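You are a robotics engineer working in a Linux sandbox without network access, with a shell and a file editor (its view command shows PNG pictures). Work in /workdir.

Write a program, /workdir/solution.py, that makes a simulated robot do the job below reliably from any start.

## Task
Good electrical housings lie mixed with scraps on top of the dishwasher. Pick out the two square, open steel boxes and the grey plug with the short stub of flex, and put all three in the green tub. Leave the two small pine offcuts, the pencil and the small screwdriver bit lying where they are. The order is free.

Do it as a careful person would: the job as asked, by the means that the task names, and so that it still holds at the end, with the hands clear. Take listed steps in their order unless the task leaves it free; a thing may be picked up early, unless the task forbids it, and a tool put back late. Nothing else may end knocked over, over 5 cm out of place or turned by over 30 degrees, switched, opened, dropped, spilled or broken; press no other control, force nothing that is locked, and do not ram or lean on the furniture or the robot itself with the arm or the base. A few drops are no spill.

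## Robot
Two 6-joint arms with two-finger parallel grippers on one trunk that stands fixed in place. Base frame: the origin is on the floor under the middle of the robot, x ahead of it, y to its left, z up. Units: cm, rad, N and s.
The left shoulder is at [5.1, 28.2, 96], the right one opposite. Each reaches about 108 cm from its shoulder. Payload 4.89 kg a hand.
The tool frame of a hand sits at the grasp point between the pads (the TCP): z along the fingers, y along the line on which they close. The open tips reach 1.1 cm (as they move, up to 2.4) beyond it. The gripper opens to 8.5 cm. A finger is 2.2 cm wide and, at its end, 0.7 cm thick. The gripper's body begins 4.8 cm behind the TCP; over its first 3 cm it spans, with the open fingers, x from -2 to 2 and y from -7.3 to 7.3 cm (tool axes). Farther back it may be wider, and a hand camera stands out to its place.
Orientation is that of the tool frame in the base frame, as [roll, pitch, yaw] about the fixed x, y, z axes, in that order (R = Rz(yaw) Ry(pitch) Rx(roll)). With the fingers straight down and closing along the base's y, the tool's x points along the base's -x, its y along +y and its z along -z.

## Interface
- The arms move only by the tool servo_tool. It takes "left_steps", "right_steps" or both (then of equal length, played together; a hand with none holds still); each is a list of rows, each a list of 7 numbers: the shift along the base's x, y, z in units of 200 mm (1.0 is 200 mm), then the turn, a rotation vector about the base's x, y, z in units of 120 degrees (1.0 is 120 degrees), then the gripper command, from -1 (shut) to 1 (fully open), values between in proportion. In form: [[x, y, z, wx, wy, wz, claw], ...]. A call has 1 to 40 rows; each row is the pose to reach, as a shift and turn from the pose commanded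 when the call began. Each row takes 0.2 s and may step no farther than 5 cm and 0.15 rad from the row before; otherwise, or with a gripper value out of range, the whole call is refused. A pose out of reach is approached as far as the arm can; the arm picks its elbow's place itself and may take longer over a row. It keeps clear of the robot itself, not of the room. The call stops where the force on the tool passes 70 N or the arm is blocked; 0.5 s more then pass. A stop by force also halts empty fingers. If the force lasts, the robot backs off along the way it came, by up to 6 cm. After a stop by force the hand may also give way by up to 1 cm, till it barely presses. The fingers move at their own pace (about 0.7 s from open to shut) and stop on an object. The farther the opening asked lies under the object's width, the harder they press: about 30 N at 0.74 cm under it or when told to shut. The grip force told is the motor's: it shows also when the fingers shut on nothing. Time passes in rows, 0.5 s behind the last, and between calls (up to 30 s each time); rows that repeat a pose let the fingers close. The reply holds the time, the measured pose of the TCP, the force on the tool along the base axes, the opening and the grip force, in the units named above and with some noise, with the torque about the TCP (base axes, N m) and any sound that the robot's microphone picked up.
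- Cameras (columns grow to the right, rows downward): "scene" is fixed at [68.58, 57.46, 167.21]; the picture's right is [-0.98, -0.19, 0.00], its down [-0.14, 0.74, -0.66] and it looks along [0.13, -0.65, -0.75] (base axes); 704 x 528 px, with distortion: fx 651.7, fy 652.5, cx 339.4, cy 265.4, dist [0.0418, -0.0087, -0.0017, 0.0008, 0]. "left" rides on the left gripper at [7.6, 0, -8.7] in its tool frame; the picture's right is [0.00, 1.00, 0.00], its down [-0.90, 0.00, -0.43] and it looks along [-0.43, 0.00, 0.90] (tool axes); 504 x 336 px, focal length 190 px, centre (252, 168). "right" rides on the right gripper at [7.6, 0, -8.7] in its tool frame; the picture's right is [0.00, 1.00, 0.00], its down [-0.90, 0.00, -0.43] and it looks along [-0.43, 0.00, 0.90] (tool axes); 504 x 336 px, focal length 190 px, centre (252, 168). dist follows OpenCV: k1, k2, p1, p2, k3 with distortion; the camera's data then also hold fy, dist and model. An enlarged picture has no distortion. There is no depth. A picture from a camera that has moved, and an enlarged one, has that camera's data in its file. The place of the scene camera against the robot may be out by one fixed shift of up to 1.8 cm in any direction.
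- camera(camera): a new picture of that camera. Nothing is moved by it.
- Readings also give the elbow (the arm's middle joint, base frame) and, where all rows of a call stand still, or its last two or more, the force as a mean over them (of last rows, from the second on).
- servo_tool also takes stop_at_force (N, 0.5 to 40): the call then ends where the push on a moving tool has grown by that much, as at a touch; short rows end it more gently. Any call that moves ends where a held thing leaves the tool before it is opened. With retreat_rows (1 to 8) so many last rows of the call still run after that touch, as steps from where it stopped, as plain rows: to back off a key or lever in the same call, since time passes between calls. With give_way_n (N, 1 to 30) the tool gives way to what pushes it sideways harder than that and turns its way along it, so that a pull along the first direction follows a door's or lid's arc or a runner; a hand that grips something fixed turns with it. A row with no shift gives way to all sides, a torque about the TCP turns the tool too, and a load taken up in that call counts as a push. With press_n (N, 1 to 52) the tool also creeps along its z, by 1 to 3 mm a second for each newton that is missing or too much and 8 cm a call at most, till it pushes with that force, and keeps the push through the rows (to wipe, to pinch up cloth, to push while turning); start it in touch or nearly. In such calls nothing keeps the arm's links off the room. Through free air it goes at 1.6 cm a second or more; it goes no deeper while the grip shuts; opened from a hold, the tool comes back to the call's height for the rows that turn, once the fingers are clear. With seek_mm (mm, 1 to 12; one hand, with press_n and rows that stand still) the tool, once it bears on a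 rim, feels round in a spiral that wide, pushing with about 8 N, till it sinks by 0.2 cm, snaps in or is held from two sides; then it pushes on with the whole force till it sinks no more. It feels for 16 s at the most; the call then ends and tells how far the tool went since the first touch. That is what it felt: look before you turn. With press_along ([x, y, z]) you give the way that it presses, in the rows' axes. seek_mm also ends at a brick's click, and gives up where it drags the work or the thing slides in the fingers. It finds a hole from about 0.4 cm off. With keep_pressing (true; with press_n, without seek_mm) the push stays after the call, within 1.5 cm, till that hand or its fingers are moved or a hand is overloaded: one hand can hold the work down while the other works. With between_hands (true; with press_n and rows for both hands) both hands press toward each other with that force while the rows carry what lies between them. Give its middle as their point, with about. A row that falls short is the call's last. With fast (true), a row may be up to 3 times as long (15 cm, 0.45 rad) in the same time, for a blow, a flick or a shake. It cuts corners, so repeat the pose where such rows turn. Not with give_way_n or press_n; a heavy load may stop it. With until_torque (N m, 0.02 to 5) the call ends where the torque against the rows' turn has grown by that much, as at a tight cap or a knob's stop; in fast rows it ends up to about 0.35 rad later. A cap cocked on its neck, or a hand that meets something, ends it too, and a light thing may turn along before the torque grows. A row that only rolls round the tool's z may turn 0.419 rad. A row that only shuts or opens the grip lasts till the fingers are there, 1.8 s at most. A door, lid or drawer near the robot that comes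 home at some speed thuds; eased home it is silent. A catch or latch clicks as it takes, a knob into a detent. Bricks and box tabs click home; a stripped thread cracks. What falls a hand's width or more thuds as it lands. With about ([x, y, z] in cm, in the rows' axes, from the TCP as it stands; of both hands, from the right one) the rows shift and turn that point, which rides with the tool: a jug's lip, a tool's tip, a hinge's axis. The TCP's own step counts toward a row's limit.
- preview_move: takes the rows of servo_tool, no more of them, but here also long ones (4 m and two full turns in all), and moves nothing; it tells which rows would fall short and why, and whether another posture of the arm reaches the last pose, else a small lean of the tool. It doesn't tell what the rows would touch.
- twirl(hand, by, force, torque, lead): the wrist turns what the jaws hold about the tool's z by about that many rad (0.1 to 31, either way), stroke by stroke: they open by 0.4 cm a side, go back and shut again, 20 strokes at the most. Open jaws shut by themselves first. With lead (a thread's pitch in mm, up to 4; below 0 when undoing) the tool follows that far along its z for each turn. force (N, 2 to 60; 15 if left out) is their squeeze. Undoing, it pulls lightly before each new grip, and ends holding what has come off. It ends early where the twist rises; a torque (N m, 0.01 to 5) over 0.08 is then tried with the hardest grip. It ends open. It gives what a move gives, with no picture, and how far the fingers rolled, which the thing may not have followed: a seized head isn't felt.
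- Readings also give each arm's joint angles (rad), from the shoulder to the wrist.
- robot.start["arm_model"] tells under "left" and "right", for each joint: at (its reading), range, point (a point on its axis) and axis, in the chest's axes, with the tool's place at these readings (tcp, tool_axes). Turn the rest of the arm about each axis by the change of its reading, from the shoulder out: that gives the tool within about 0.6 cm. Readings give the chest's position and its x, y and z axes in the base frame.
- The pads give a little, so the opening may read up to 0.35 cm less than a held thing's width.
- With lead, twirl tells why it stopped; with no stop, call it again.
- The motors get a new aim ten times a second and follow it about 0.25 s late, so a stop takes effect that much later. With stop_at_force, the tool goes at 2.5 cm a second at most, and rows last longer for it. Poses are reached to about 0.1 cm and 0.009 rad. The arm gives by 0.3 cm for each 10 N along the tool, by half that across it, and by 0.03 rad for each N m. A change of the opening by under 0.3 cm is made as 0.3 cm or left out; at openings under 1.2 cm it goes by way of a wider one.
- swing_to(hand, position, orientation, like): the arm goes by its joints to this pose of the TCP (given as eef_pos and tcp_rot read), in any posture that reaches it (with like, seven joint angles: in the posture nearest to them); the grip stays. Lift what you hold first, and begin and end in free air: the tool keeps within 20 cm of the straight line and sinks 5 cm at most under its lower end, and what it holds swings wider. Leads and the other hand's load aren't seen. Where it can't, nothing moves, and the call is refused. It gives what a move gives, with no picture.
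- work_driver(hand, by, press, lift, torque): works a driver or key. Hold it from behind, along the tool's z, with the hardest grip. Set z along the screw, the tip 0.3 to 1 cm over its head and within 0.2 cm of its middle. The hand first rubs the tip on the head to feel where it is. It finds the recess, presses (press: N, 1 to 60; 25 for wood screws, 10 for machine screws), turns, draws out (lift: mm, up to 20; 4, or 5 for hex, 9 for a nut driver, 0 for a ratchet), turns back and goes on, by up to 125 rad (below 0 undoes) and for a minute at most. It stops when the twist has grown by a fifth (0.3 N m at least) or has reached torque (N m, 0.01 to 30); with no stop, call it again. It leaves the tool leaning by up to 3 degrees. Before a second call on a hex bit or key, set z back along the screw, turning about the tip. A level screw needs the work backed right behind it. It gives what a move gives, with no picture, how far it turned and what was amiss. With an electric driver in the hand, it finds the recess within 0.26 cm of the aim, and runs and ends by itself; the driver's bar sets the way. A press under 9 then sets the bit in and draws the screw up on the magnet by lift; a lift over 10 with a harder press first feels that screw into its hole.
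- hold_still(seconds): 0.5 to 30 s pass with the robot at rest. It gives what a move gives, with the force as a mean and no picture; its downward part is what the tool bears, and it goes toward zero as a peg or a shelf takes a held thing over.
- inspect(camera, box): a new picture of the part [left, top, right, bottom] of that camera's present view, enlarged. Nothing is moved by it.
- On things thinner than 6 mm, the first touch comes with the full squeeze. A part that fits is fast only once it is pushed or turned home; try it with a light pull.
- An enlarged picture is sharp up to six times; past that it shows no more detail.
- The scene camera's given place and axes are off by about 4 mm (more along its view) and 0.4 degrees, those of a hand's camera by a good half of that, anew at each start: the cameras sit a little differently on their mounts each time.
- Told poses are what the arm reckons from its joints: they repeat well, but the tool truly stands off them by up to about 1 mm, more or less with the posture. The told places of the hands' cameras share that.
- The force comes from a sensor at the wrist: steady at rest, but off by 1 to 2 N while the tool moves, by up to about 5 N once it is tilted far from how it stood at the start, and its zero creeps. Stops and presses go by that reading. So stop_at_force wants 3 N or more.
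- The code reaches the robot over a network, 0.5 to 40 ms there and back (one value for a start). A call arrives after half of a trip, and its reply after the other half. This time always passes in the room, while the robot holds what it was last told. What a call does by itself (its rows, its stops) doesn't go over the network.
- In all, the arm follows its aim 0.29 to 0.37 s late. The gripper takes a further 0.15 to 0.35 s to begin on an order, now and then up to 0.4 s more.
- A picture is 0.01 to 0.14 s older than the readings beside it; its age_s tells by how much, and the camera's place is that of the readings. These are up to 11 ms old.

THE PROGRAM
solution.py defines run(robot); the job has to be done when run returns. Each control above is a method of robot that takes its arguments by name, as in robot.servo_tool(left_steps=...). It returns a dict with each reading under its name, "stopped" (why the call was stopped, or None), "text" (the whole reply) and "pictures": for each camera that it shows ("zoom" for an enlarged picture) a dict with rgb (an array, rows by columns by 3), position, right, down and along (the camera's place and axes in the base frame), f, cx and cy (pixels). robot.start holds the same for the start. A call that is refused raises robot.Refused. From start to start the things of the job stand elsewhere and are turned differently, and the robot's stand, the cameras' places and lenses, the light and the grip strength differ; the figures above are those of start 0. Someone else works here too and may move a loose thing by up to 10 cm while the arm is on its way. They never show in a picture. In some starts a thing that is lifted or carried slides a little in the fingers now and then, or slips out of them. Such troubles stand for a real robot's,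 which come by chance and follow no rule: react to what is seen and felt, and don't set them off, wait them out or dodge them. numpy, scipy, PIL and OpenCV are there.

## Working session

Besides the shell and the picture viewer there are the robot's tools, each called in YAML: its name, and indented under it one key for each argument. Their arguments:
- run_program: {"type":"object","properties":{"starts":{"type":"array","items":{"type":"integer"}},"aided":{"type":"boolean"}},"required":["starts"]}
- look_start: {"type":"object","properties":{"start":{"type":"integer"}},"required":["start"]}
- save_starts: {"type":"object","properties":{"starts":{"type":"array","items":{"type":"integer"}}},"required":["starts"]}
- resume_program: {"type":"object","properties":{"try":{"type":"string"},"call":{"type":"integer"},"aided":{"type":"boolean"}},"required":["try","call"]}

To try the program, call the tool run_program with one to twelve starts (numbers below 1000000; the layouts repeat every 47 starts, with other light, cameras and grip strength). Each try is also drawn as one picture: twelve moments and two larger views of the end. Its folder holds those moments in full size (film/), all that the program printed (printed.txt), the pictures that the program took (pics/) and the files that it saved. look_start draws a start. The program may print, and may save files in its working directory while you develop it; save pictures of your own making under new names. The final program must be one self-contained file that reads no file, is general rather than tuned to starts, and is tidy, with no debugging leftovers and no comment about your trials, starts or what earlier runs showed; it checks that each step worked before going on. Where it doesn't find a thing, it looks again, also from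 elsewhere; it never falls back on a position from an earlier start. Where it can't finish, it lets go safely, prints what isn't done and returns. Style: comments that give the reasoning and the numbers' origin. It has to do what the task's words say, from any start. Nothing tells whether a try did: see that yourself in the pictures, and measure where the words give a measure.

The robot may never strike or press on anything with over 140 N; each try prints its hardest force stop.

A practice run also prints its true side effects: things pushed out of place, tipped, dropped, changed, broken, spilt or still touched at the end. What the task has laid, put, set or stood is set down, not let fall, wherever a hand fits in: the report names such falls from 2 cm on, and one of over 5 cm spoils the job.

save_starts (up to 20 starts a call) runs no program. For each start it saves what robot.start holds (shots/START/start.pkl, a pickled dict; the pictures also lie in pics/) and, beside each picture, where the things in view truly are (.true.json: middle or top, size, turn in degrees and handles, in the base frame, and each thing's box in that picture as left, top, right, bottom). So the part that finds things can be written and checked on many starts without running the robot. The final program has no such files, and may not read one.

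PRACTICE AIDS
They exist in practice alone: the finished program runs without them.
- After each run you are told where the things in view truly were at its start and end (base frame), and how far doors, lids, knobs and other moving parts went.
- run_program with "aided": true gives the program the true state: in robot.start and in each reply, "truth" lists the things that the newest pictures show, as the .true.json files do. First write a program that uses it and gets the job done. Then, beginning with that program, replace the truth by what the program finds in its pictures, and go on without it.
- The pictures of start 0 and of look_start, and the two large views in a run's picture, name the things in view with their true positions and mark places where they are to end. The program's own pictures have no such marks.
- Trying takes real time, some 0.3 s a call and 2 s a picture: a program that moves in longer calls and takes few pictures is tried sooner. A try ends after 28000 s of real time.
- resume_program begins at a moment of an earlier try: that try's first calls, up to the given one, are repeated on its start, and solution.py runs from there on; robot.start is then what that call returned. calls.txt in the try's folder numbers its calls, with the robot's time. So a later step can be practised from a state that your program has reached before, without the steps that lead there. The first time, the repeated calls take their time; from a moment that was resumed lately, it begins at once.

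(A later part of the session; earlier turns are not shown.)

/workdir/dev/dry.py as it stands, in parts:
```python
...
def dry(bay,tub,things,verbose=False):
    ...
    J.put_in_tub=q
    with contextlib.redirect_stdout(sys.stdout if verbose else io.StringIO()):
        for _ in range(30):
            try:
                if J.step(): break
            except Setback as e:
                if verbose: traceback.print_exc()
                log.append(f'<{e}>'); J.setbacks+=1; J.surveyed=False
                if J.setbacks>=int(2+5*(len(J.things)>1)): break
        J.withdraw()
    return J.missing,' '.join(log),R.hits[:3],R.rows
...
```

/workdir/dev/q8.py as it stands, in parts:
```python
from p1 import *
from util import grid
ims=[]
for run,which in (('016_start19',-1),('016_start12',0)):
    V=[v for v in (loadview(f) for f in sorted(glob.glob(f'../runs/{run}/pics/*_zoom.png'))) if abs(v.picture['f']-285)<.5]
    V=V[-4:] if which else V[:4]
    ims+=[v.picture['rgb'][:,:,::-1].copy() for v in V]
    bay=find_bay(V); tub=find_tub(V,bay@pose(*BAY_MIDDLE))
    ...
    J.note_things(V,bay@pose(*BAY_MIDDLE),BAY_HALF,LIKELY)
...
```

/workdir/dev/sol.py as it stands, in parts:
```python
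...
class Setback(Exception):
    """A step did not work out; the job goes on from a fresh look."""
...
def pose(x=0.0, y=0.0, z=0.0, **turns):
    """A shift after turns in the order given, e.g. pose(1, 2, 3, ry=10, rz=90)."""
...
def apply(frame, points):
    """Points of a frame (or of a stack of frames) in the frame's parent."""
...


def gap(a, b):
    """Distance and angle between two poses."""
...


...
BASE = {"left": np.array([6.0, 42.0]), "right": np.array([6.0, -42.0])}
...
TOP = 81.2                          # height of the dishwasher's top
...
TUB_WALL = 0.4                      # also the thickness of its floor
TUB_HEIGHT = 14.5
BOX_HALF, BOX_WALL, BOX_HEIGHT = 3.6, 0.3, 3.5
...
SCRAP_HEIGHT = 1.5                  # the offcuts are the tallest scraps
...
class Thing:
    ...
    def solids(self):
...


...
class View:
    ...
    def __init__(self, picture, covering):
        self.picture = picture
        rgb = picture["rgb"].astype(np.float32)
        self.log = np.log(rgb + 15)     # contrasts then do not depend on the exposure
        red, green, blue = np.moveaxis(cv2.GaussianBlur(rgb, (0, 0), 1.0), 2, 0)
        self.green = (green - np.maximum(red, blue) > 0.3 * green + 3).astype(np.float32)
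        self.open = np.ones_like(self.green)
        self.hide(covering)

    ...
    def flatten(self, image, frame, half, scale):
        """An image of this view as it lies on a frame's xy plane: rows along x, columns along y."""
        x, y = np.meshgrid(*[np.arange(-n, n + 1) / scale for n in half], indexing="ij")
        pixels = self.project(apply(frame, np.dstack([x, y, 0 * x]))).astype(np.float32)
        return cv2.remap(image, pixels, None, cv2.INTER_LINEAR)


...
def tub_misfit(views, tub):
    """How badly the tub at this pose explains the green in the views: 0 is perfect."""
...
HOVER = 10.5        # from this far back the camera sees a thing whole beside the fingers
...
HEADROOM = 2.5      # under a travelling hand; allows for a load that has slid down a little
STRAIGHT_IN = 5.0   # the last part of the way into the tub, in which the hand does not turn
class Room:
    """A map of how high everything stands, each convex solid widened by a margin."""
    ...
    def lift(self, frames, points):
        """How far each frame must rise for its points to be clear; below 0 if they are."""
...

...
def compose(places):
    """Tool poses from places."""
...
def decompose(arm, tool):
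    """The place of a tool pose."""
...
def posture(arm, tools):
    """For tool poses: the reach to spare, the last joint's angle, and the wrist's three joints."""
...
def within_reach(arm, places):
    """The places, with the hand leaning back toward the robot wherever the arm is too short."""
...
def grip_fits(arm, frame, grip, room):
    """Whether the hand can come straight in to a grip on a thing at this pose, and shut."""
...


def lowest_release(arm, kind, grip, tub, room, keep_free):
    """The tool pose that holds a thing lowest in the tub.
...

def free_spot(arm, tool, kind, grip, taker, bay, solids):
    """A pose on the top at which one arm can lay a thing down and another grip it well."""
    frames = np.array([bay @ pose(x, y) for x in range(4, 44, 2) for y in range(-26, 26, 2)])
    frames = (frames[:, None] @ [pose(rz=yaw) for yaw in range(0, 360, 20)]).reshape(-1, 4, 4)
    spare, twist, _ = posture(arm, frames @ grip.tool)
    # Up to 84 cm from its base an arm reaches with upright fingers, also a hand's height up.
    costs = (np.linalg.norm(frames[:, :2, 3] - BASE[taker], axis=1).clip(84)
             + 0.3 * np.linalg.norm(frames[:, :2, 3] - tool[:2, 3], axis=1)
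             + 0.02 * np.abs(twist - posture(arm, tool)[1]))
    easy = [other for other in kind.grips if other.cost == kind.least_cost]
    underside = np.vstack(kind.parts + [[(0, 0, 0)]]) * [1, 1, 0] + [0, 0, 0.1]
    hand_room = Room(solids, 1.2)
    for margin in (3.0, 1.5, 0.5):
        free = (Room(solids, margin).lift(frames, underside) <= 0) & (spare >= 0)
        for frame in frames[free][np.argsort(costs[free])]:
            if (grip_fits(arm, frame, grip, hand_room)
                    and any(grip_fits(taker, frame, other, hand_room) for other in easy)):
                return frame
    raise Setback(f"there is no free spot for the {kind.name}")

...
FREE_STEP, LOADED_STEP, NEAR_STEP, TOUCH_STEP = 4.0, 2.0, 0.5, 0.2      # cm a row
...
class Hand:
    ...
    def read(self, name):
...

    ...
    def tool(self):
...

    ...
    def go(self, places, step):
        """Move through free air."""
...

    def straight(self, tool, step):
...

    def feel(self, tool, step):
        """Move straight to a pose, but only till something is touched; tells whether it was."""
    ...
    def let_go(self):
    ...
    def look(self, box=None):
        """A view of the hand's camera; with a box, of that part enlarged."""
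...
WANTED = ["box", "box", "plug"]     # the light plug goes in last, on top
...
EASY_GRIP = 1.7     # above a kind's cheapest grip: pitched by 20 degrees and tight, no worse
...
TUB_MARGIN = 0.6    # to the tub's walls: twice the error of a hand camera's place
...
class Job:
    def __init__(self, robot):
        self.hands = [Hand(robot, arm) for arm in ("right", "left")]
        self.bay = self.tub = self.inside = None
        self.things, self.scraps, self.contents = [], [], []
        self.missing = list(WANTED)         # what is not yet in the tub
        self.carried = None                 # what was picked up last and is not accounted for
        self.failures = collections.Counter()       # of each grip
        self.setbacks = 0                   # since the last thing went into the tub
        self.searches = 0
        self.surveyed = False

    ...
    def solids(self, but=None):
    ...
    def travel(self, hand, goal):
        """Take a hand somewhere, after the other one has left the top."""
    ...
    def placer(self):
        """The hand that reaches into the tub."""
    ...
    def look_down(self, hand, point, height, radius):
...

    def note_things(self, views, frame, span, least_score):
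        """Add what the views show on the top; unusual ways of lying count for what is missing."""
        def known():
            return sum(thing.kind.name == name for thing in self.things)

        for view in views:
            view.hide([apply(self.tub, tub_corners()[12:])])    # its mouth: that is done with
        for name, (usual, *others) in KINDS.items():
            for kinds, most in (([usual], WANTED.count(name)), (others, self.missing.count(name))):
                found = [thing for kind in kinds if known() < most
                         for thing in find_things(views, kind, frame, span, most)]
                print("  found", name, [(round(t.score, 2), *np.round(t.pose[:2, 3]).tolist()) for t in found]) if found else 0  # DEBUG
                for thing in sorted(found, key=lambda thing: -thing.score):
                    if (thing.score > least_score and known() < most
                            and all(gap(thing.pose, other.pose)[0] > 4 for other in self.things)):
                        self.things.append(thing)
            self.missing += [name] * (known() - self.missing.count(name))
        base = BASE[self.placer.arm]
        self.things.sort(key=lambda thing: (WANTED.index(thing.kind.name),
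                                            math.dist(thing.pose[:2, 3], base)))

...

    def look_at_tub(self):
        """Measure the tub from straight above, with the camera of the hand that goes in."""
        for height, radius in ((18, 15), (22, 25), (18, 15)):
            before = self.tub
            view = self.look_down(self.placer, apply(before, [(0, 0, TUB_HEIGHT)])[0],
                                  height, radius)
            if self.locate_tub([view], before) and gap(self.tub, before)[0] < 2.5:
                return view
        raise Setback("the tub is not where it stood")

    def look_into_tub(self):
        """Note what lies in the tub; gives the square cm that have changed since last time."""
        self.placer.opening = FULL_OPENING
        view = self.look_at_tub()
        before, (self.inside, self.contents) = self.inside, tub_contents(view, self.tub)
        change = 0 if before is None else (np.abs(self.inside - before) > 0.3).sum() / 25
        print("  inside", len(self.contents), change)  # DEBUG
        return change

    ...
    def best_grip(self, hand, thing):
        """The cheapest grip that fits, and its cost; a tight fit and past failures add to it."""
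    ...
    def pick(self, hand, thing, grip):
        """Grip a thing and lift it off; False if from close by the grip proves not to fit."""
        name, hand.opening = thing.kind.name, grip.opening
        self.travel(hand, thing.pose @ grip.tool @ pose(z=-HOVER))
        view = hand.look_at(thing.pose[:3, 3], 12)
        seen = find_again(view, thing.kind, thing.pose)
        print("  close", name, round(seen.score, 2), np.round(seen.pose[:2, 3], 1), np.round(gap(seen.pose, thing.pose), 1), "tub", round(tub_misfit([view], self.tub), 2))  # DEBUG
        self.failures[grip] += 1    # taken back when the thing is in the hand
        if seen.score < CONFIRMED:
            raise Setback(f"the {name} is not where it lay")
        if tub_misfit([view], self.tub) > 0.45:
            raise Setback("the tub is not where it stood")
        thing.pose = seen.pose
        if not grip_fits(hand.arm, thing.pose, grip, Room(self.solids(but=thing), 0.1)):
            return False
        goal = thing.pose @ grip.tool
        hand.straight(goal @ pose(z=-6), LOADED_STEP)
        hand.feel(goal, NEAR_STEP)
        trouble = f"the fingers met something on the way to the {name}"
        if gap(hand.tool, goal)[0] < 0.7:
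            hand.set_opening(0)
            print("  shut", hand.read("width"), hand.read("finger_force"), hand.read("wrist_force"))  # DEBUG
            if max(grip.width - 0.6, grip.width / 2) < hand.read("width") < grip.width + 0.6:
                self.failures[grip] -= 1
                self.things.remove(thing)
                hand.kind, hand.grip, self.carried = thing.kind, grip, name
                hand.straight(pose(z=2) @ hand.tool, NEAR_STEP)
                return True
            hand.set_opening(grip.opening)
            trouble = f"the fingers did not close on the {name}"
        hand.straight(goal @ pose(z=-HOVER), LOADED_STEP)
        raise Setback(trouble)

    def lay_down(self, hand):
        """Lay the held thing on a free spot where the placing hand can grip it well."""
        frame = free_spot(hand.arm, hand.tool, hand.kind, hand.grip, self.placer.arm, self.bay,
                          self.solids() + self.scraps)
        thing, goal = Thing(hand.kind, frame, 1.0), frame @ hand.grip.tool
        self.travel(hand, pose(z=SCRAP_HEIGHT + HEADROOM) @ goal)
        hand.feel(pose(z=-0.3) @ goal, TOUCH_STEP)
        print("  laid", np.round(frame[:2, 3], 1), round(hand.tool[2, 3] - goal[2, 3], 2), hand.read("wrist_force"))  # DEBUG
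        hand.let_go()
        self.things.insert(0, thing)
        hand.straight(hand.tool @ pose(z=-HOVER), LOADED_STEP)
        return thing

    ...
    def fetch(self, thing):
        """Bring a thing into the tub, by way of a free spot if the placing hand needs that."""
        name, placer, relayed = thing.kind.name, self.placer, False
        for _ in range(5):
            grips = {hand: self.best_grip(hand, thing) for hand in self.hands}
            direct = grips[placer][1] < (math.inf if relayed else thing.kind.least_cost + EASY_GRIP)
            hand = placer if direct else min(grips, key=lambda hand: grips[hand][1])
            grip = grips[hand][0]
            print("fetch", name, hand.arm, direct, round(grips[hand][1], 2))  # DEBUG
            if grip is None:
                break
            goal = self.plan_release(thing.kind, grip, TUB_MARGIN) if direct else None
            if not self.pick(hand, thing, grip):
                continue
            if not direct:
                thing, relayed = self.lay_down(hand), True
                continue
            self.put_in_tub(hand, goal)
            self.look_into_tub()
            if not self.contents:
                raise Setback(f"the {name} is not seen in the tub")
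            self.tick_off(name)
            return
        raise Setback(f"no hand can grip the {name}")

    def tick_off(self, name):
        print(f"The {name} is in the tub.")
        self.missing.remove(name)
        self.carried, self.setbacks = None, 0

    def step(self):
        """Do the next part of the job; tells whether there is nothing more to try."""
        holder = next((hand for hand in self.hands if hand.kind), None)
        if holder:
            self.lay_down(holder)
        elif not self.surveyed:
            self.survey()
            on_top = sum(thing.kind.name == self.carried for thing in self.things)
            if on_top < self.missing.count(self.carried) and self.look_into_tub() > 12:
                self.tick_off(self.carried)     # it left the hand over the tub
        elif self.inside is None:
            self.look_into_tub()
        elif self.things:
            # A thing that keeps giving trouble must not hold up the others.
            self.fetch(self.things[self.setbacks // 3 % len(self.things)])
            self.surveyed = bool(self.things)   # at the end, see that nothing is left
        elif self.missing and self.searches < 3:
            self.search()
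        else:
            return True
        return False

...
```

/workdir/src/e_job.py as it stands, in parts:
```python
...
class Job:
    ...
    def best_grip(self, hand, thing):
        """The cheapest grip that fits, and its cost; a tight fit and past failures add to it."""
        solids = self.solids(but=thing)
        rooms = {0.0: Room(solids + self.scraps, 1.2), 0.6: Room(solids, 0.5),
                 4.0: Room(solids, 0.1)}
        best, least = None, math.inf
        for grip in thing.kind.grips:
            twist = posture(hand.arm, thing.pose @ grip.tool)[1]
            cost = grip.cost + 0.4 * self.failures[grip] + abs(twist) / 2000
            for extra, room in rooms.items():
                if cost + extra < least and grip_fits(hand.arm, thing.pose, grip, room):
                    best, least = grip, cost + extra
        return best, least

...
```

View /workdir/dev/v.png

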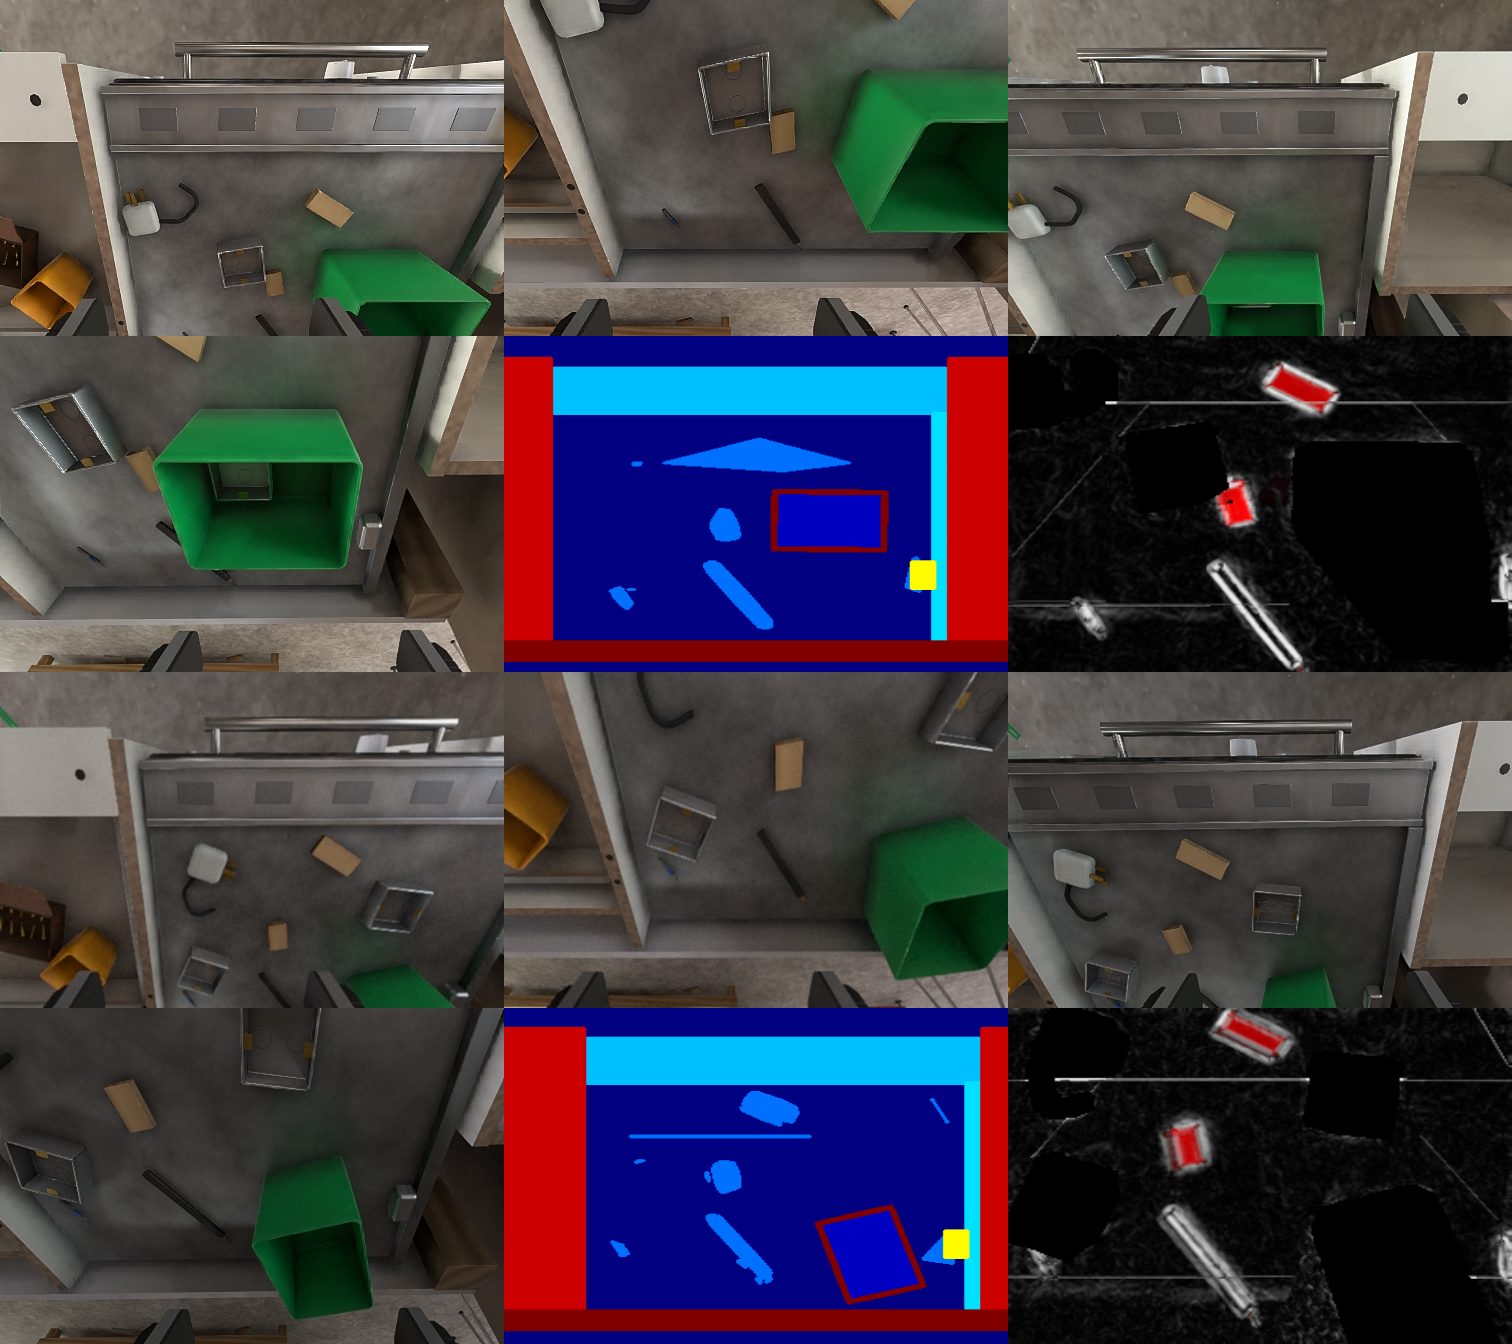

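```bash
cd /workdir; python - <<'E'
p='src/c_vision.py'; s=open(p).read()
s=s.replace('''        self.open = np.ones_like(self.green)
''','''        self.open = np.pad(np.ones_like(self.green[1:-1, 1:-1]), 1)     # nothing beyond the border
''')
s=s.replace("return cv2.remap(image, pixels, None, cv2.INTER_LINEAR)","return cv2.remap(image, pixels, None, cv2.INTER_LINEAR, borderMode=cv2.BORDER_REPLICATE)")
open(p,'w').write(s)

p='src/d_plan.py'; s=open(p).read()
a=s.index('def free_spot')
s=s[:a]+'''def free_spot(arm, thing, grip, taker, bay, solids):
    """A pose on the top at which one arm can lay a thing and another grip it well, or None."""
    frames = np.array([bay @ pose(x, y) for x in range(4, 44, 2) for y in range(-26, 26, 2)])
    frames = (frames[:, None] @ [pose(rz=yaw) for yaw in range(0, 360, 20)]).reshape(-1, 4, 4)
    spare, twist, _ = posture(arm, frames @ grip.tool)
    # Up to 84 cm from its base an arm reaches with upright fingers, also a hand's height up.
    distance = np.linalg.norm(frames[:, :2, 3] - BASE[taker], axis=1).clip(84)
    costs = (distance + 0.3 * np.linalg.norm(frames[:, :2, 3] - thing.pose[:2, 3], axis=1)
             + 0.02 * np.abs(twist - posture(arm, thing.pose @ grip.tool)[1]))
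    underside = np.vstack(thing.kind.parts + [[(0, 0, 0)]]) * [1, 1, 0] + [0, 0, 0.1]
    for margin, effort in ((3.0, 0.0), (1.5, 0.0), (1.5, 1.0), (0.6, 1.5)):
        easy = [other for other in thing.kind.grips if other.cost <= thing.kind.least_cost + effort]
        room = Room(solids, min(margin, 1.2))
        free = (Room(solids, margin).lift(frames, underside) <= 0) & (spare >= 0) & (distance < 100)
        for frame in frames[free][np.argsort(costs[free])]:
            if (grip_fits(arm, frame, grip, room)
                    and any(grip_fits(taker, frame, other, room) for other in easy)):
                return frame
    return None
'''
open(p,'w').write(s)

p='src/e_job.py'; s=open(p).read()
s=s.replace('''        self.carried = None                 # what was picked up last and is not accounted for
''','''        self.carried = None                 # the thing picked up last, as it lay, till it is in
''')
# looking at the tub
s=s.replace('''    def look_at_tub(self):
        """Measure the tub from straight above, with the camera of the hand that goes in."""''','''    def look_at_tub(self, hand):
        """Measure the tub from straight above."""''')
s=s.replace('''            view = self.look_down(self.placer, apply(before, [(0, 0, TUB_HEIGHT)])[0],
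                                  height, radius)
''','''            view = self.look_down(hand, apply(before, [(0, 0, TUB_HEIGHT)])[0], height, radius)
''')
s=s.replace("        view = self.look_at_tub()\n","        view = self.look_at_tub(self.placer)\n")
s=s.replace('''        self.failures[grip] += 1    # taken back when the thing is in the hand
''','''        self.failures[grip] += 1    # taken back when the thing has been set down
''')
s=s.replace('''                self.failures[grip] -= 1
                self.things.remove(thing)
                hand.kind, hand.grip, self.carried = thing.kind, grip, name
''','''                self.things.remove(thing)
                hand.kind, hand.grip, self.carried = thing.kind, grip, thing
''')
a=s.index('    def lay_down'); b=s.index('    def tick_off')
s=s[:a]+'''    def lay_down(self, hand, frame):
        """Lay the held thing on the top at this pose."""
        thing, goal = Thing(hand.kind, frame, 1.0), frame @ hand.grip.tool
        self.travel(hand, pose(z=SCRAP_HEIGHT + HEADROOM) @ goal)
        hand.feel(pose(z=-0.3) @ goal, TOUCH_STEP)
        print("  laid", np.round(frame[:2, 3], 1), round(hand.tool[2, 3] - goal[2, 3], 2), hand.read("wrist_force"))  # DEBUG
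        hand.let_go()
        self.things.insert(0, thing)
        hand.straight(hand.tool @ pose(z=-HOVER), LOADED_STEP)
        return thing

    def plan_release(self, hand, kind, grip, margin):
        keep_free = 2 * BOX_HALF + margin if self.missing.count("box") > 1 else 0
        return lowest_release(hand.arm, kind, grip, self.tub, Room(self.solids(), margin), keep_free)

    def put_in_tub(self, hand, goal):
        """Lower the held thing into the tub by feel; after a miss, try again with more room."""
        kind, margin, steady = hand.kind, TUB_MARGIN, False
        pile = TOP + TUB_WALL + BOX_HEIGHT * (len(WANTED) - len(self.missing))
        for _ in range(5):
            depth = goal[2, 3] - apply(goal, np.vstack(hand.load))[:, 2].min()
            entry = decompose(hand.arm, goal)
            entry[2] = TOP + TUB_HEIGHT + HEADROOM + depth
            self.travel(hand, compose(within_reach(hand.arm, [entry]))[0])
            print("  entry", round(float(tub_misfit([hand.look()], self.tub)), 2))  # DEBUG
            if steady or tub_misfit([hand.look()], self.tub) < 0.3:
                above = pose(z=STRAIGHT_IN) @ goal
                touched = hand.feel(above, NEAR_STEP) or hand.feel(goal, TOUCH_STEP)
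                print("  in tub lowest", round(goal[2, 3] - depth - TOP - TUB_WALL, 1), "short", round(hand.tool[2, 3] - goal[2, 3], 1), touched, np.round(decompose(hand.arm, goal)), hand.read("wrist_force"))  # DEBUG
                # A touch counts if it comes near the planned depth or on what is already in.
                arrived = not touched or hand.tool[2, 3] < max(goal[2, 3], pile + depth) + 1.8
                if arrived:
                    hand.let_go()
                way_out = [decompose(hand.arm, above)] if hand.tool[2, 3] < above[2, 3] else []
                hand.go(way_out + [entry], 1.0)
                if arrived:
                    return
                margin += 0.3
            before = self.tub
            self.look_at_tub(hand)
            steady = gap(self.tub, before)[0] < 1.5
            goal = self.plan_release(hand, kind, hand.grip, margin)
        raise Setback(f"the {kind.name} does not go into the tub")

    def choose(self, thing, relayed):
        """The hand and the grip for a thing, and a spot to lay it on if it has to change grips."""
        options = {hand: self.best_grip(hand, thing) for hand in self.hands}
        handiest = min(options, key=lambda hand: options[hand][1])
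        grip = options[handiest][0]
        print("  choose", thing.kind.name, [round(options[hand][1], 2) for hand in self.hands])  # DEBUG
        if grip is None:
            raise Setback(f"no hand can grip the {thing.kind.name}")
        own_grip, cost = options[self.placer]
        if own_grip is None or (not relayed and cost > thing.kind.least_cost + EASY_GRIP):
            spot = free_spot(handiest.arm, thing, grip, self.placer.arm, self.bay,
                             self.solids(but=thing) + self.scraps)
            if spot is not None or own_grip is None:
                return handiest, grip, spot
        return self.placer, own_grip, None

    def fetch(self, thing):
        """Bring a thing into the tub, by way of a free spot if the placing hand needs that."""
        name, relayed = thing.kind.name, False
        for _ in range(5):
            hand, grip, spot = self.choose(thing, relayed)
            goal = self.plan_release(hand, thing.kind, grip, TUB_MARGIN) if spot is None else None
            if not self.pick(hand, thing, grip):
                continue
            if spot is None:
                self.put_in_tub(hand, goal)
                self.failures[grip] -= 1
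                self.look_into_tub()
                if not self.contents:
                    raise Setback(f"the {name} is not seen in the tub")
                self.tick_off(name)
                return
            thing, relayed = self.lay_down(hand, spot), True
            self.failures[grip] -= 1
        raise Setback(f"the {name} does not come to lie where it can be gripped well")

'''+s[b:]
s=s.replace('''            self.lay_down(holder)
''','''            self.lay_down(holder, self.carried.pose)
''')
s=s.replace('''            on_top = sum(thing.kind.name == self.carried for thing in self.things)
            if on_top < self.missing.count(self.carried) and self.look_into_tub() > 12:
                self.tick_off(self.carried)     # it left the hand over the tub
''','''            name = self.carried and self.carried.kind.name
            if self.on_top(name) < self.missing.count(name) and self.look_into_tub() > 12:
                self.tick_off(name)     # it left the hand over the tub
''')
s=s.replace('''                        self.lay_down(hand)
''','''                        self.lay_down(hand, self.carried.pose)
''')
s=s.replace('''        def known():
            return sum(thing.kind.name == name for thing in self.things)

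''','')
s=s.replace("known()","self.on_top(name)")
s=s.replace('''    def note_things(''','''    def on_top(self, name):
        return sum(thing.kind.name == name for thing in self.things)

    def note_things(''')
open(p,'w').write(s)
E
cat > dev/build.sh <<'E'
cd /workdir; cat src/*.py > dev/sol.py
if [ "$1" = final ]; then grep -v '# DEBUG$' dev/sol.py > solution.py
else sed '/# DEBUG$/s/print(/dbg(/' dev/sol.py > solution.py; cat >> solution.py <<'F'


import builtins
def dbg(*a):
    with open("debug.txt", "a") as f: builtins.print(*a, file=f)
def print(*a):
    dbg(*a)
    if not str(a[0]).startswith("The "): builtins.print(*a)
F
fi
E
bash dev/build.sh; cd dev; sed -i 's/if J.setbacks>=int(2+5\*(len(J.things)>1))/if J.setbacks>=int(2+5*(len(J.things)>1))/' dry.py; OMP_NUM_THREADS=1 python dry.py 19 5 11; OMP_NUM_THREADS=1 python q8.py
```

```text
ok   19 tub 102,15  l0.0 [b 0.2] l1.5 [b 4.0] r2.5 l0.0 [p 3.5]  8s
ok   5 tub 89,13  l0.0 [b -0.0] r0.0 l0.0 [b 2.7] r4.0 l0.0 [p 3.5]  8s
ok   11 tub 93,-0  l0.5 r0.0 [b -0.0] r0.0 [b 1.4] r0.0 [p 3.5]  8s
  found box [(0.87, 89.0, -11.0), (0.26, 75.0, -26.0)]
  found box [(0.82, 89.0, -11.0), (0.32, 75.0, -26.0), (0.34, 74.0, -27.0), (0.31, 74.0, 26.0)]
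  found plug [(0.78, 81.0, -27.0)]
5
  found box [(0.75, 84.0, 13.0), (0.48, 97.0, -18.0)]
  found plug [(0.64, 77.0, -17.0)]
11
```

View /workdir/dev/v.png

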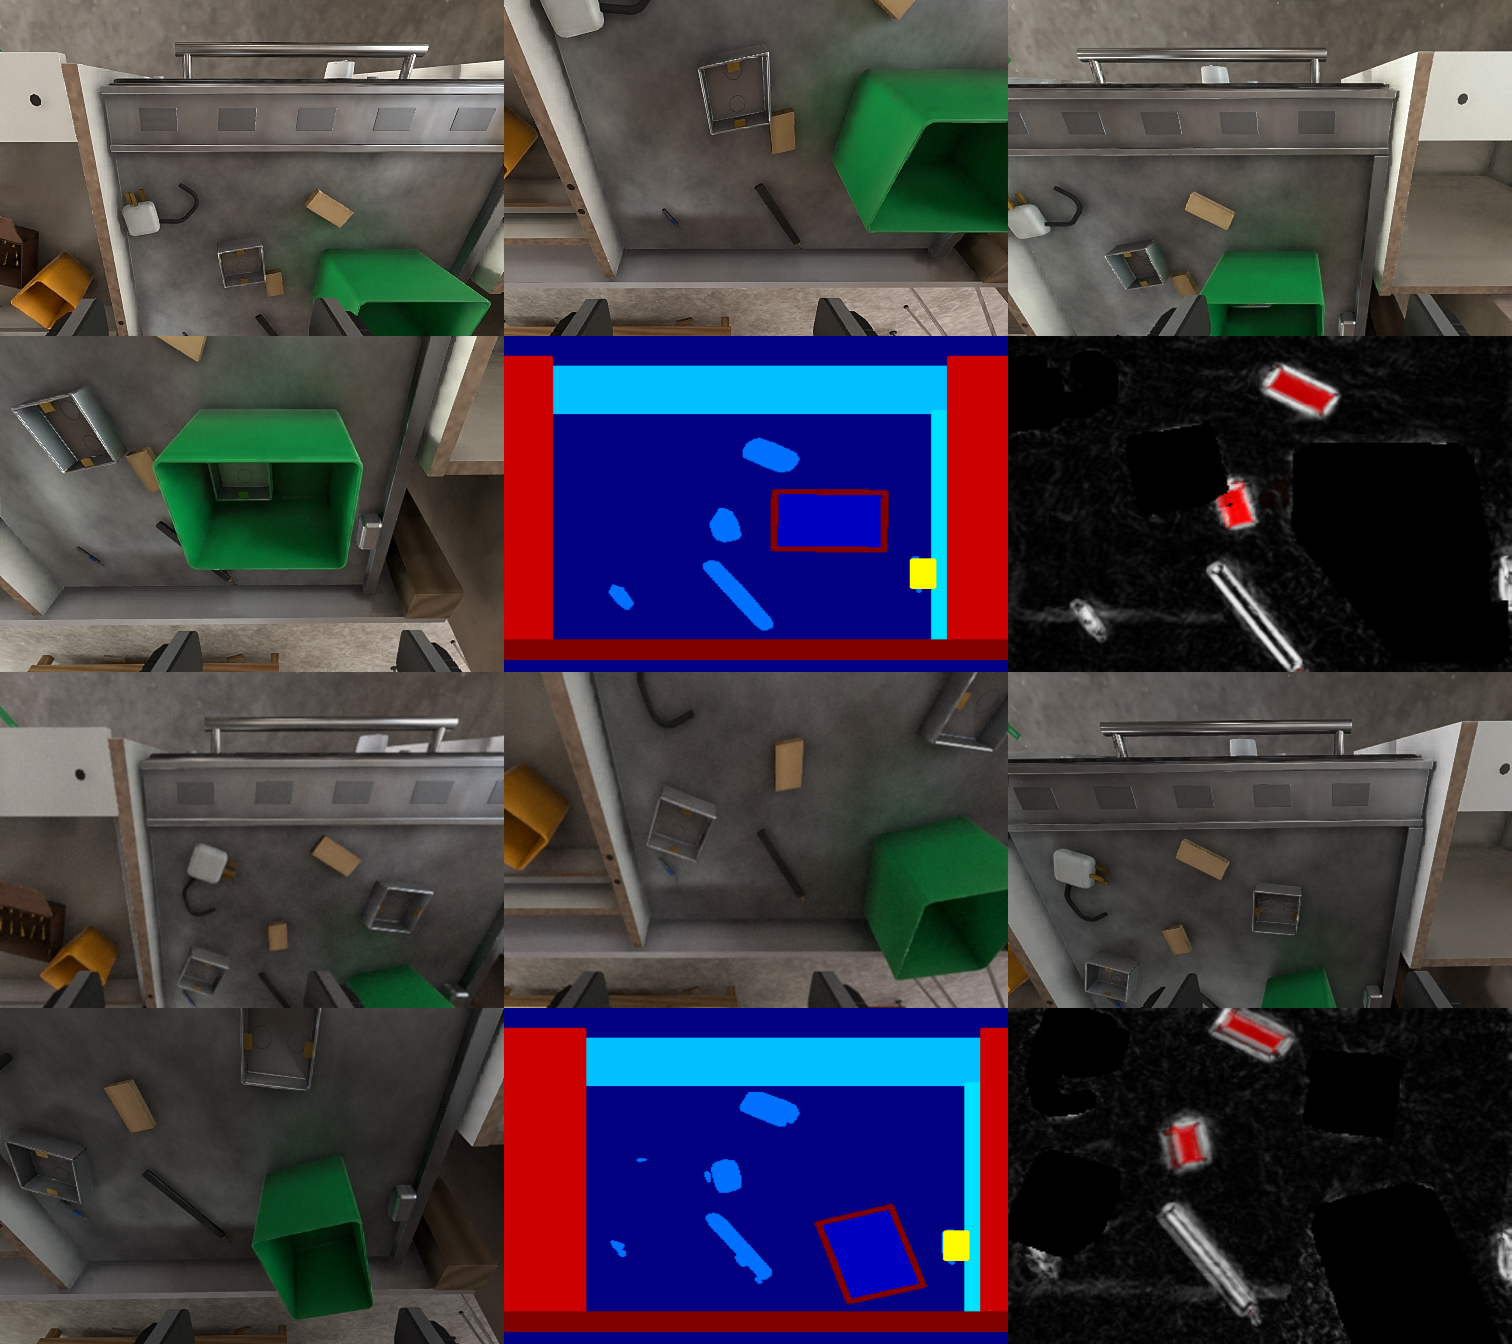

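```bash
cd /workdir; python - <<'E'
p='src/e_job.py'; s=open(p).read()
s=s.replace('''        rooms = {0.0: Room(solids + self.scraps, 1.2), 0.6: Room(solids, 0.5),
                 4.0: Room(solids, 0.1)}
''','''        # A scrap may be only a shadow, and the fingers feel their way; so it forbids no grip.
        rooms = {0.0: Room(solids + self.scraps, 1.2), 0.6: Room(solids + self.scraps, 0.5),
                 2.5: Room(solids, 0.5), 4.0: Room(solids, 0.1)}
''')
open(p,'w').write(s)
E
bash dev/build.sh
```

```text
(no output)
```

run_program:
  starts: [19,7,8,9,10,13,14,15,17,18,0]

```text
start 19: the program ran to its end; ended at 223 s after 84 calls; force stops 0; side effects: none; picture: runs/017_start19/film.png
truly, at the start (base frame, cm): single steel back box middle [81.8, 20.1, 82.9], turned 107.0 degrees; green tub middle [102.1, 14.7, 88.4], turned -90.0 degrees; single steel back box middle [91.0, -13.1, 82.9], turned -160.0 degrees; plug with a flex stub middle [80.0, -24.0, 82.4], turned -169.0 degrees
truly, at the end (base frame, cm): single steel back box middle [103.7, 10.6, 83.3], turned 180.0 degrees; green tub middle [102.1, 14.6, 88.4], turned -91.0 degrees; single steel back box middle [102.7, 11.5, 86.8], turned 175.0 degrees; plug with a flex stub middle [100.5, 15.2, 86.2], turned -18.0 degrees
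truly, parts that move: built-in dishwasher program dial turns from 0 (shut) to 240 (open) degrees: 0 at the start, 0 to 0 on the way, 0 at the end; top peninsula drawer slides from 0 (shut) to 400 (open) mm: 0 at the start, 0 to 0 on the way, 0 at the end; built-in dishwasher door turns from 0 (shut) to 88 (open) degrees: -0 at the start, -0 to -0 on the way, -0 at the end
Both boxes and the plug are in the tub.

start 7: the program ran to its end; ended at 267 s after 103 calls; force stops 0; side effects: none; picture: runs/017_start7/film.png
truly, at the start (base frame, cm): single steel back box middle [76.2, 20.2, 82.9], turned -94.0 degrees; green tub middle [98.4, 12.8, 88.4], turned 16.0 degrees; single steel back box middle [84.0, -15.6, 82.9], turned -5.0 degrees; plug with a flex stub middle [71.6, -24.2, 82.4], turned 17.0 degrees
truly, at the end (base frame, cm): single steel back box middle [102.0, 13.8, 83.3], turned 109.0 degrees; green tub middle [98.4, 12.8, 88.4], turned 16.0 degrees; single steel back box middle [94.6, 11.8, 84.9], turned 107.0 degrees; plug with a flex stub middle [98.4, 13.2, 88.4], turned -71.0 degrees
truly, parts that move: built-in dishwasher program dial turns from 0 (shut) to 240 (open) degrees: 0 at the start, 0 to 0 on the way, 0 at the end; top peninsula drawer slides from 0 (shut) to 400 (open) mm: 0 at the start, 0 to 0 on the way, 0 at the end; built-in dishwasher door turns from 0 (shut) to 88 (open) degrees: -0 at the start, -0 to -0 on the way, -0 at the end
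Looking again, as the box slipped from the left hand.
Both boxes and the plug are in the tub.

start 8: the program ran to its end; ended at 225 s after 87 calls; force stops 0; side effects: none; picture: runs/017_start8/film.png
truly, at the start (base frame, cm): single steel back box middle [81.0, 6.7, 82.9], turned 5.0 degrees; green tub middle [95.0, 16.3, 88.4], turned 0.0 degrees; single steel back box middle [89.5, -9.6, 82.9], turned 177.0 degrees; plug with a flex stub middle [80.5, -26.6, 82.4], turned 97.0 degrees; pine offcut middle [71.0, 6.3, 81.9], turned 60.0 degrees
truly, at the end (base frame, cm): single steel back box middle [101.0, 17.4, 83.3], turned -90.0 degrees; green tub middle [97.8, 17.3, 88.4], turned 0.0 degrees; single steel back box middle [93.8, 17.6, 85.0], turned 90.0 degrees; plug with a flex stub middle [98.4, 17.8, 88.3], turned -83.0 degrees
truly, parts that move: built-in dishwasher program dial turns from 0 (shut) to 240 (open) degrees: 0 at the start, 0 to 0 on the way, 0 at the end; top peninsula drawer slides from 0 (shut) to 400 (open) mm: 0 at the start, 0 to 0 on the way, 0 at the end
Looking again, as the tub is not where it stood.
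Both boxes and the plug are in the tub.

start 9: the program ran to its end; ended at 259 s after 100 calls; force stops 0; side effects: none; picture: runs/017_start9/film.png
truly, at the start (base frame, cm): single steel back box middle [72.0, 13.3, 82.9], turned -41.0 degrees; green tub middle [87.2, 11.7, 88.4], turned -98.0 degrees; single steel back box middle [88.7, -26.1, 82.9], turned 77.0 degrees; plug with a flex stub middle [74.9, -15.1, 82.4], turned -157.0 degrees
truly, at the end (base frame, cm): single steel back box middle [86.6, 7.8, 83.3], turned -8.0 degrees; green tub middle [87.2, 11.7, 88.4], turned -98.0 degrees; single steel back box middle [88.0, 15.5, 83.3], turned 175.0 degrees; plug with a flex stub middle [87.9, 12.0, 87.6], turned 155.0 degrees
truly, parts that move: built-in dishwasher program dial turns from 0 (shut) to 240 (open) degrees: 0 at the start, 0 to 0 on the way, 0 at the end; top peninsula drawer slides from 0 (shut) to 400 (open) mm: 0 at the start, 0 to 0 on the way, 0 at the end; built-in dishwasher door turns from 0 (shut) to 88 (open) degrees: -0 at the start, -0 to -0 on the way, -0 at the end
Looking again, as the box slipped from the left hand.
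Both boxes and the plug are in the tub.

start 10: the program ran to its end; ended at 220 s after 89 calls; force stops 0; side effects: none; picture: runs/017_start10/film.png
truly, at the start (base frame, cm): single steel back box middle [76.4, 20.5, 82.9], turned -94.0 degrees; green tub middle [90.5, 12.9, 88.4], turned 94.0 degrees; single steel back box middle [95.9, -22.1, 82.9], turned 112.0 degrees; plug with a flex stub middle [76.9, -14.1, 82.4], turned 113.0 degrees
truly, at the end (base frame, cm): single steel back box middle [89.6, 17.4, 83.3], turned 5.0 degrees; green tub middle [90.5, 13.1, 88.4], turned 95.0 degrees; single steel back box middle [90.9, 10.4, 85.0], turned -175.0 degrees; plug with a flex stub middle [90.6, 11.1, 88.9], turned -166.0 degrees
truly, parts that move: built-in dishwasher program dial turns from 0 (shut) to 240 (open) degrees: 0 at the start, 0 to 0 on the way, 0 at the end; top peninsula drawer slides from 0 (shut) to 400 (open) mm: 0 at the start, 0 to 0 on the way, 0 at the end; built-in dishwasher door turns from 0 (shut) to 88 (open) degrees: -0 at the start, -0 to -0 on the way, -0 at the end
Both boxes and the plug are in the tub.

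start 13: the program ran to its end; ended at 226 s after 87 calls; force stops 0; side effects: none; picture: runs/017_start13/film.png
truly, at the start (base frame, cm): single steel back box middle [78.4, 4.1, 82.9], turned 101.0 degrees; green tub middle [98.1, 7.4, 88.4], turned 84.0 degrees; single steel back box middle [92.1, -23.7, 82.9], turned -70.0 degrees; plug with a flex stub middle [72.8, -21.4, 82.4], turned -102.0 degrees
truly, at the end (base frame, cm): green tub middle [98.1, 7.4, 88.4], turned 84.0 degrees; single steel back box middle [98.7, 10.3, 86.8], turned -5.0 degrees; plug with a flex stub middle [98.2, 6.8, 90.1], turned -6.0 degrees
truly, parts that move: built-in dishwasher program dial turns from 0 (shut) to 240 (open) degrees: 0 at the start, 0 to 0 on the way, 0 at the end; built-in dishwasher door turns from 0 (shut) to 88 (open) degrees: -0 at the start, -0 to -0 on the way, -0 at the end; top peninsula drawer slides from 0 (shut) to 400 (open) mm: 0 at the start, 0 to 0 on the way, 0 at the end
Both boxes and the plug are in the tub.

start 14: the program ran to its end; ended at 226 s after 88 calls; force stops 0; side effects: none; picture: runs/017_start14/film.png
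truly, at the start (base frame, cm): single steel back box middle [80.3, 3.2, 82.9], turned -20.0 degrees; green tub middle [95.0, 10.9, 88.4], turned 0.0 degrees; single steel back box middle [91.4, -15.1, 82.9], turned -119.0 degrees; plug with a flex stub middle [75.8, -17.8, 82.4], turned 52.0 degrees
truly, at the end (base frame, cm): single steel back box middle [92.7, 10.8, 83.3], turned 90.0 degrees; green tub middle [95.0, 10.9, 88.4], turned 0.0 degrees; single steel back box middle [93.2, 11.7, 86.8], turned 89.0 degrees; plug with a flex stub middle [93.1, 10.7, 89.7], turned -84.0 degrees
truly, parts that move: built-in dishwasher program dial turns from 0 (shut) to 240 (open) degrees: 0 at the start, 0 to 0 on the way, 0 at the end; built-in dishwasher door turns from 0 (shut) to 88 (open) degrees: -0 at the start, -0 to -0 on the way, -0 at the end
Both boxes and the plug are in the tub.

start 15: the program ran to its end; ended at 299 s after 117 calls; force stops 0; side effects: none; picture: runs/017_start15/film.png
truly, at the start (base frame, cm): single steel back box middle [79.4, 22.4, 82.9], turned -97.0 degrees; green tub middle [100.0, 16.4, 88.4], turned 0.0 degrees; single steel back box middle [95.5, -20.9, 82.9], turned 42.0 degrees; plug with a flex stub middle [76.5, -15.3, 82.4], turned -49.0 degrees
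truly, at the end (base frame, cm): single steel back box middle [99.5, 17.9, 83.3], turned -90.0 degrees; green tub middle [95.2, 17.6, 88.4], turned 0.0 degrees; single steel back box middle [91.0, 17.1, 83.3], turned 90.0 degrees; plug with a flex stub middle [93.5, 18.3, 86.3], turned -91.0 degrees
truly, parts that move: built-in dishwasher program dial turns from 0 (shut) to 240 (open) degrees: 0 at the start, 0 to 0 on the way, 0 at the end; top peninsula drawer slides from 0 (shut) to 400 (open) mm: 0 at the start, 0 to 0 on the way, 0 at the end; built-in dishwasher door turns from 0 (shut) to 88 (open) degrees: -0 at the start, -0 to -0 on the way, -0 at the end
Looking again, as the tub is not where it stood.
Looking again, as the box slipped from the left hand.
Both boxes and the plug are in the tub.

start 17: the program ran to its end; ended at 254 s after 99 calls; force stops 0; side effects: none; picture: runs/017_start17/film.png
truly, at the start (base frame, cm): single steel back box middle [77.4, 16.7, 82.9], turned 82.0 degrees; green tub middle [101.6, 17.1, 88.4], turned -178.0 degrees; single steel back box middle [96.2, -16.2, 82.9], turned 164.0 degrees; plug with a flex stub middle [83.5, -16.8, 82.4], turned 34.0 degrees
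truly, at the end (base frame, cm): single steel back box middle [105.7, 16.9, 83.3], turned 92.0 degrees; green tub middle [101.7, 17.1, 88.4], turned -178.0 degrees; single steel back box middle [97.9, 17.2, 83.3], turned -84.0 degrees; plug with a flex stub middle [102.0, 17.9, 85.1], turned -112.0 degrees
truly, parts that move: built-in dishwasher program dial turns from 0 (shut) to 240 (open) degrees: 0 at the start, 0 to 0 on the way, 0 at the end; top peninsula drawer slides from 0 (shut) to 400 (open) mm: 0 at the start, 0 to 0 on the way, 0 at the end; built-in dishwasher door turns from 0 (shut) to 88 (open) degrees: -0 at the start, -0 to -0 on the way, -0 at the end
Looking again, as the tub is not where it stood.
Both boxes and the plug are in the tub.

start 18: the program ran to its end; ended at 363 s after 143 calls; force stops 0; side effects: none; picture: runs/017_start18/film.png
truly, at the start (base frame, cm): single steel back box middle [75.0, 17.3, 82.9], turned 132.0 degrees; green tub middle [94.2, 12.3, 88.4], turned 101.0 degrees; single steel back box middle [89.7, -25.1, 82.9], turned -10.0 degrees; plug with a flex stub middle [73.5, -18.4, 82.4], turned -168.0 degrees
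truly, at the end (base frame, cm): single steel back box middle [95.2, 10.2, 83.3], turned -169.0 degrees; green tub middle [93.9, 13.5, 88.4], turned 100.0 degrees; single steel back box middle [92.1, 17.2, 84.9], turned -170.0 degrees; plug with a flex stub middle [94.7, 13.9, 85.8], turned 24.0 degrees
truly, parts that move: built-in dishwasher program dial turns from 0 (shut) to 240 (open) degrees: 0 at the start, 0 to 0 on the way, 0 at the end; top peninsula drawer slides from 0 (shut) to 400 (open) mm: 0 at the start, 0 to 0 on the way, 0 at the end; built-in dishwasher door turns from 0 (shut) to 88 (open) degrees: -0 at the start, -0 to -0 on the way, -0 at the end
Looking again, as the box slipped from the left hand.
Looking again, as the plug slipped from the left hand.
Looking again, as no hand can grip the plug.
Both boxes and the plug are in the tub.

start 0: the program ran to its end; ended at 275 s after 105 calls; force stops 0; side effects: none; picture: runs/017_start0/film.png
truly, at the start (base frame, cm): single steel back box middle [85.0, 13.4, 82.9], turned 98.0 degrees; green tub middle [102.1, 16.9, 88.4], turned -7.0 degrees; single steel back box middle [93.4, -11.8, 82.9], turned 93.0 degrees; plug with a flex stub middle [81.3, -15.1, 82.4], turned 146.0 degrees
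truly, at the end (base frame, cm): single steel back box middle [106.2, 16.8, 83.3], turned -97.0 degrees; green tub middle [102.0, 16.9, 88.4], turned -7.0 degrees; single steel back box middle [98.3, 18.5, 83.3], turned -95.0 degrees; plug with a flex stub middle [103.0, 17.1, 86.6], turned -99.0 degrees
truly, parts that move: built-in dishwasher program dial turns from 0 (shut) to 240 (open) degrees: 0 at the start, 0 to 0 on the way, 0 at the end; built-in dishwasher door turns from 0 (shut) to 88 (open) degrees: -0 at the start, -0 to -0 on the way, -0 at the end; top peninsula drawer slides from 0 (shut) to 400 (open) mm: 0 at the start, 0 to 0 on the way, 0 at the end
Looking again, as the box slipped from the left hand.
Both boxes and the plug are in the tub.
```

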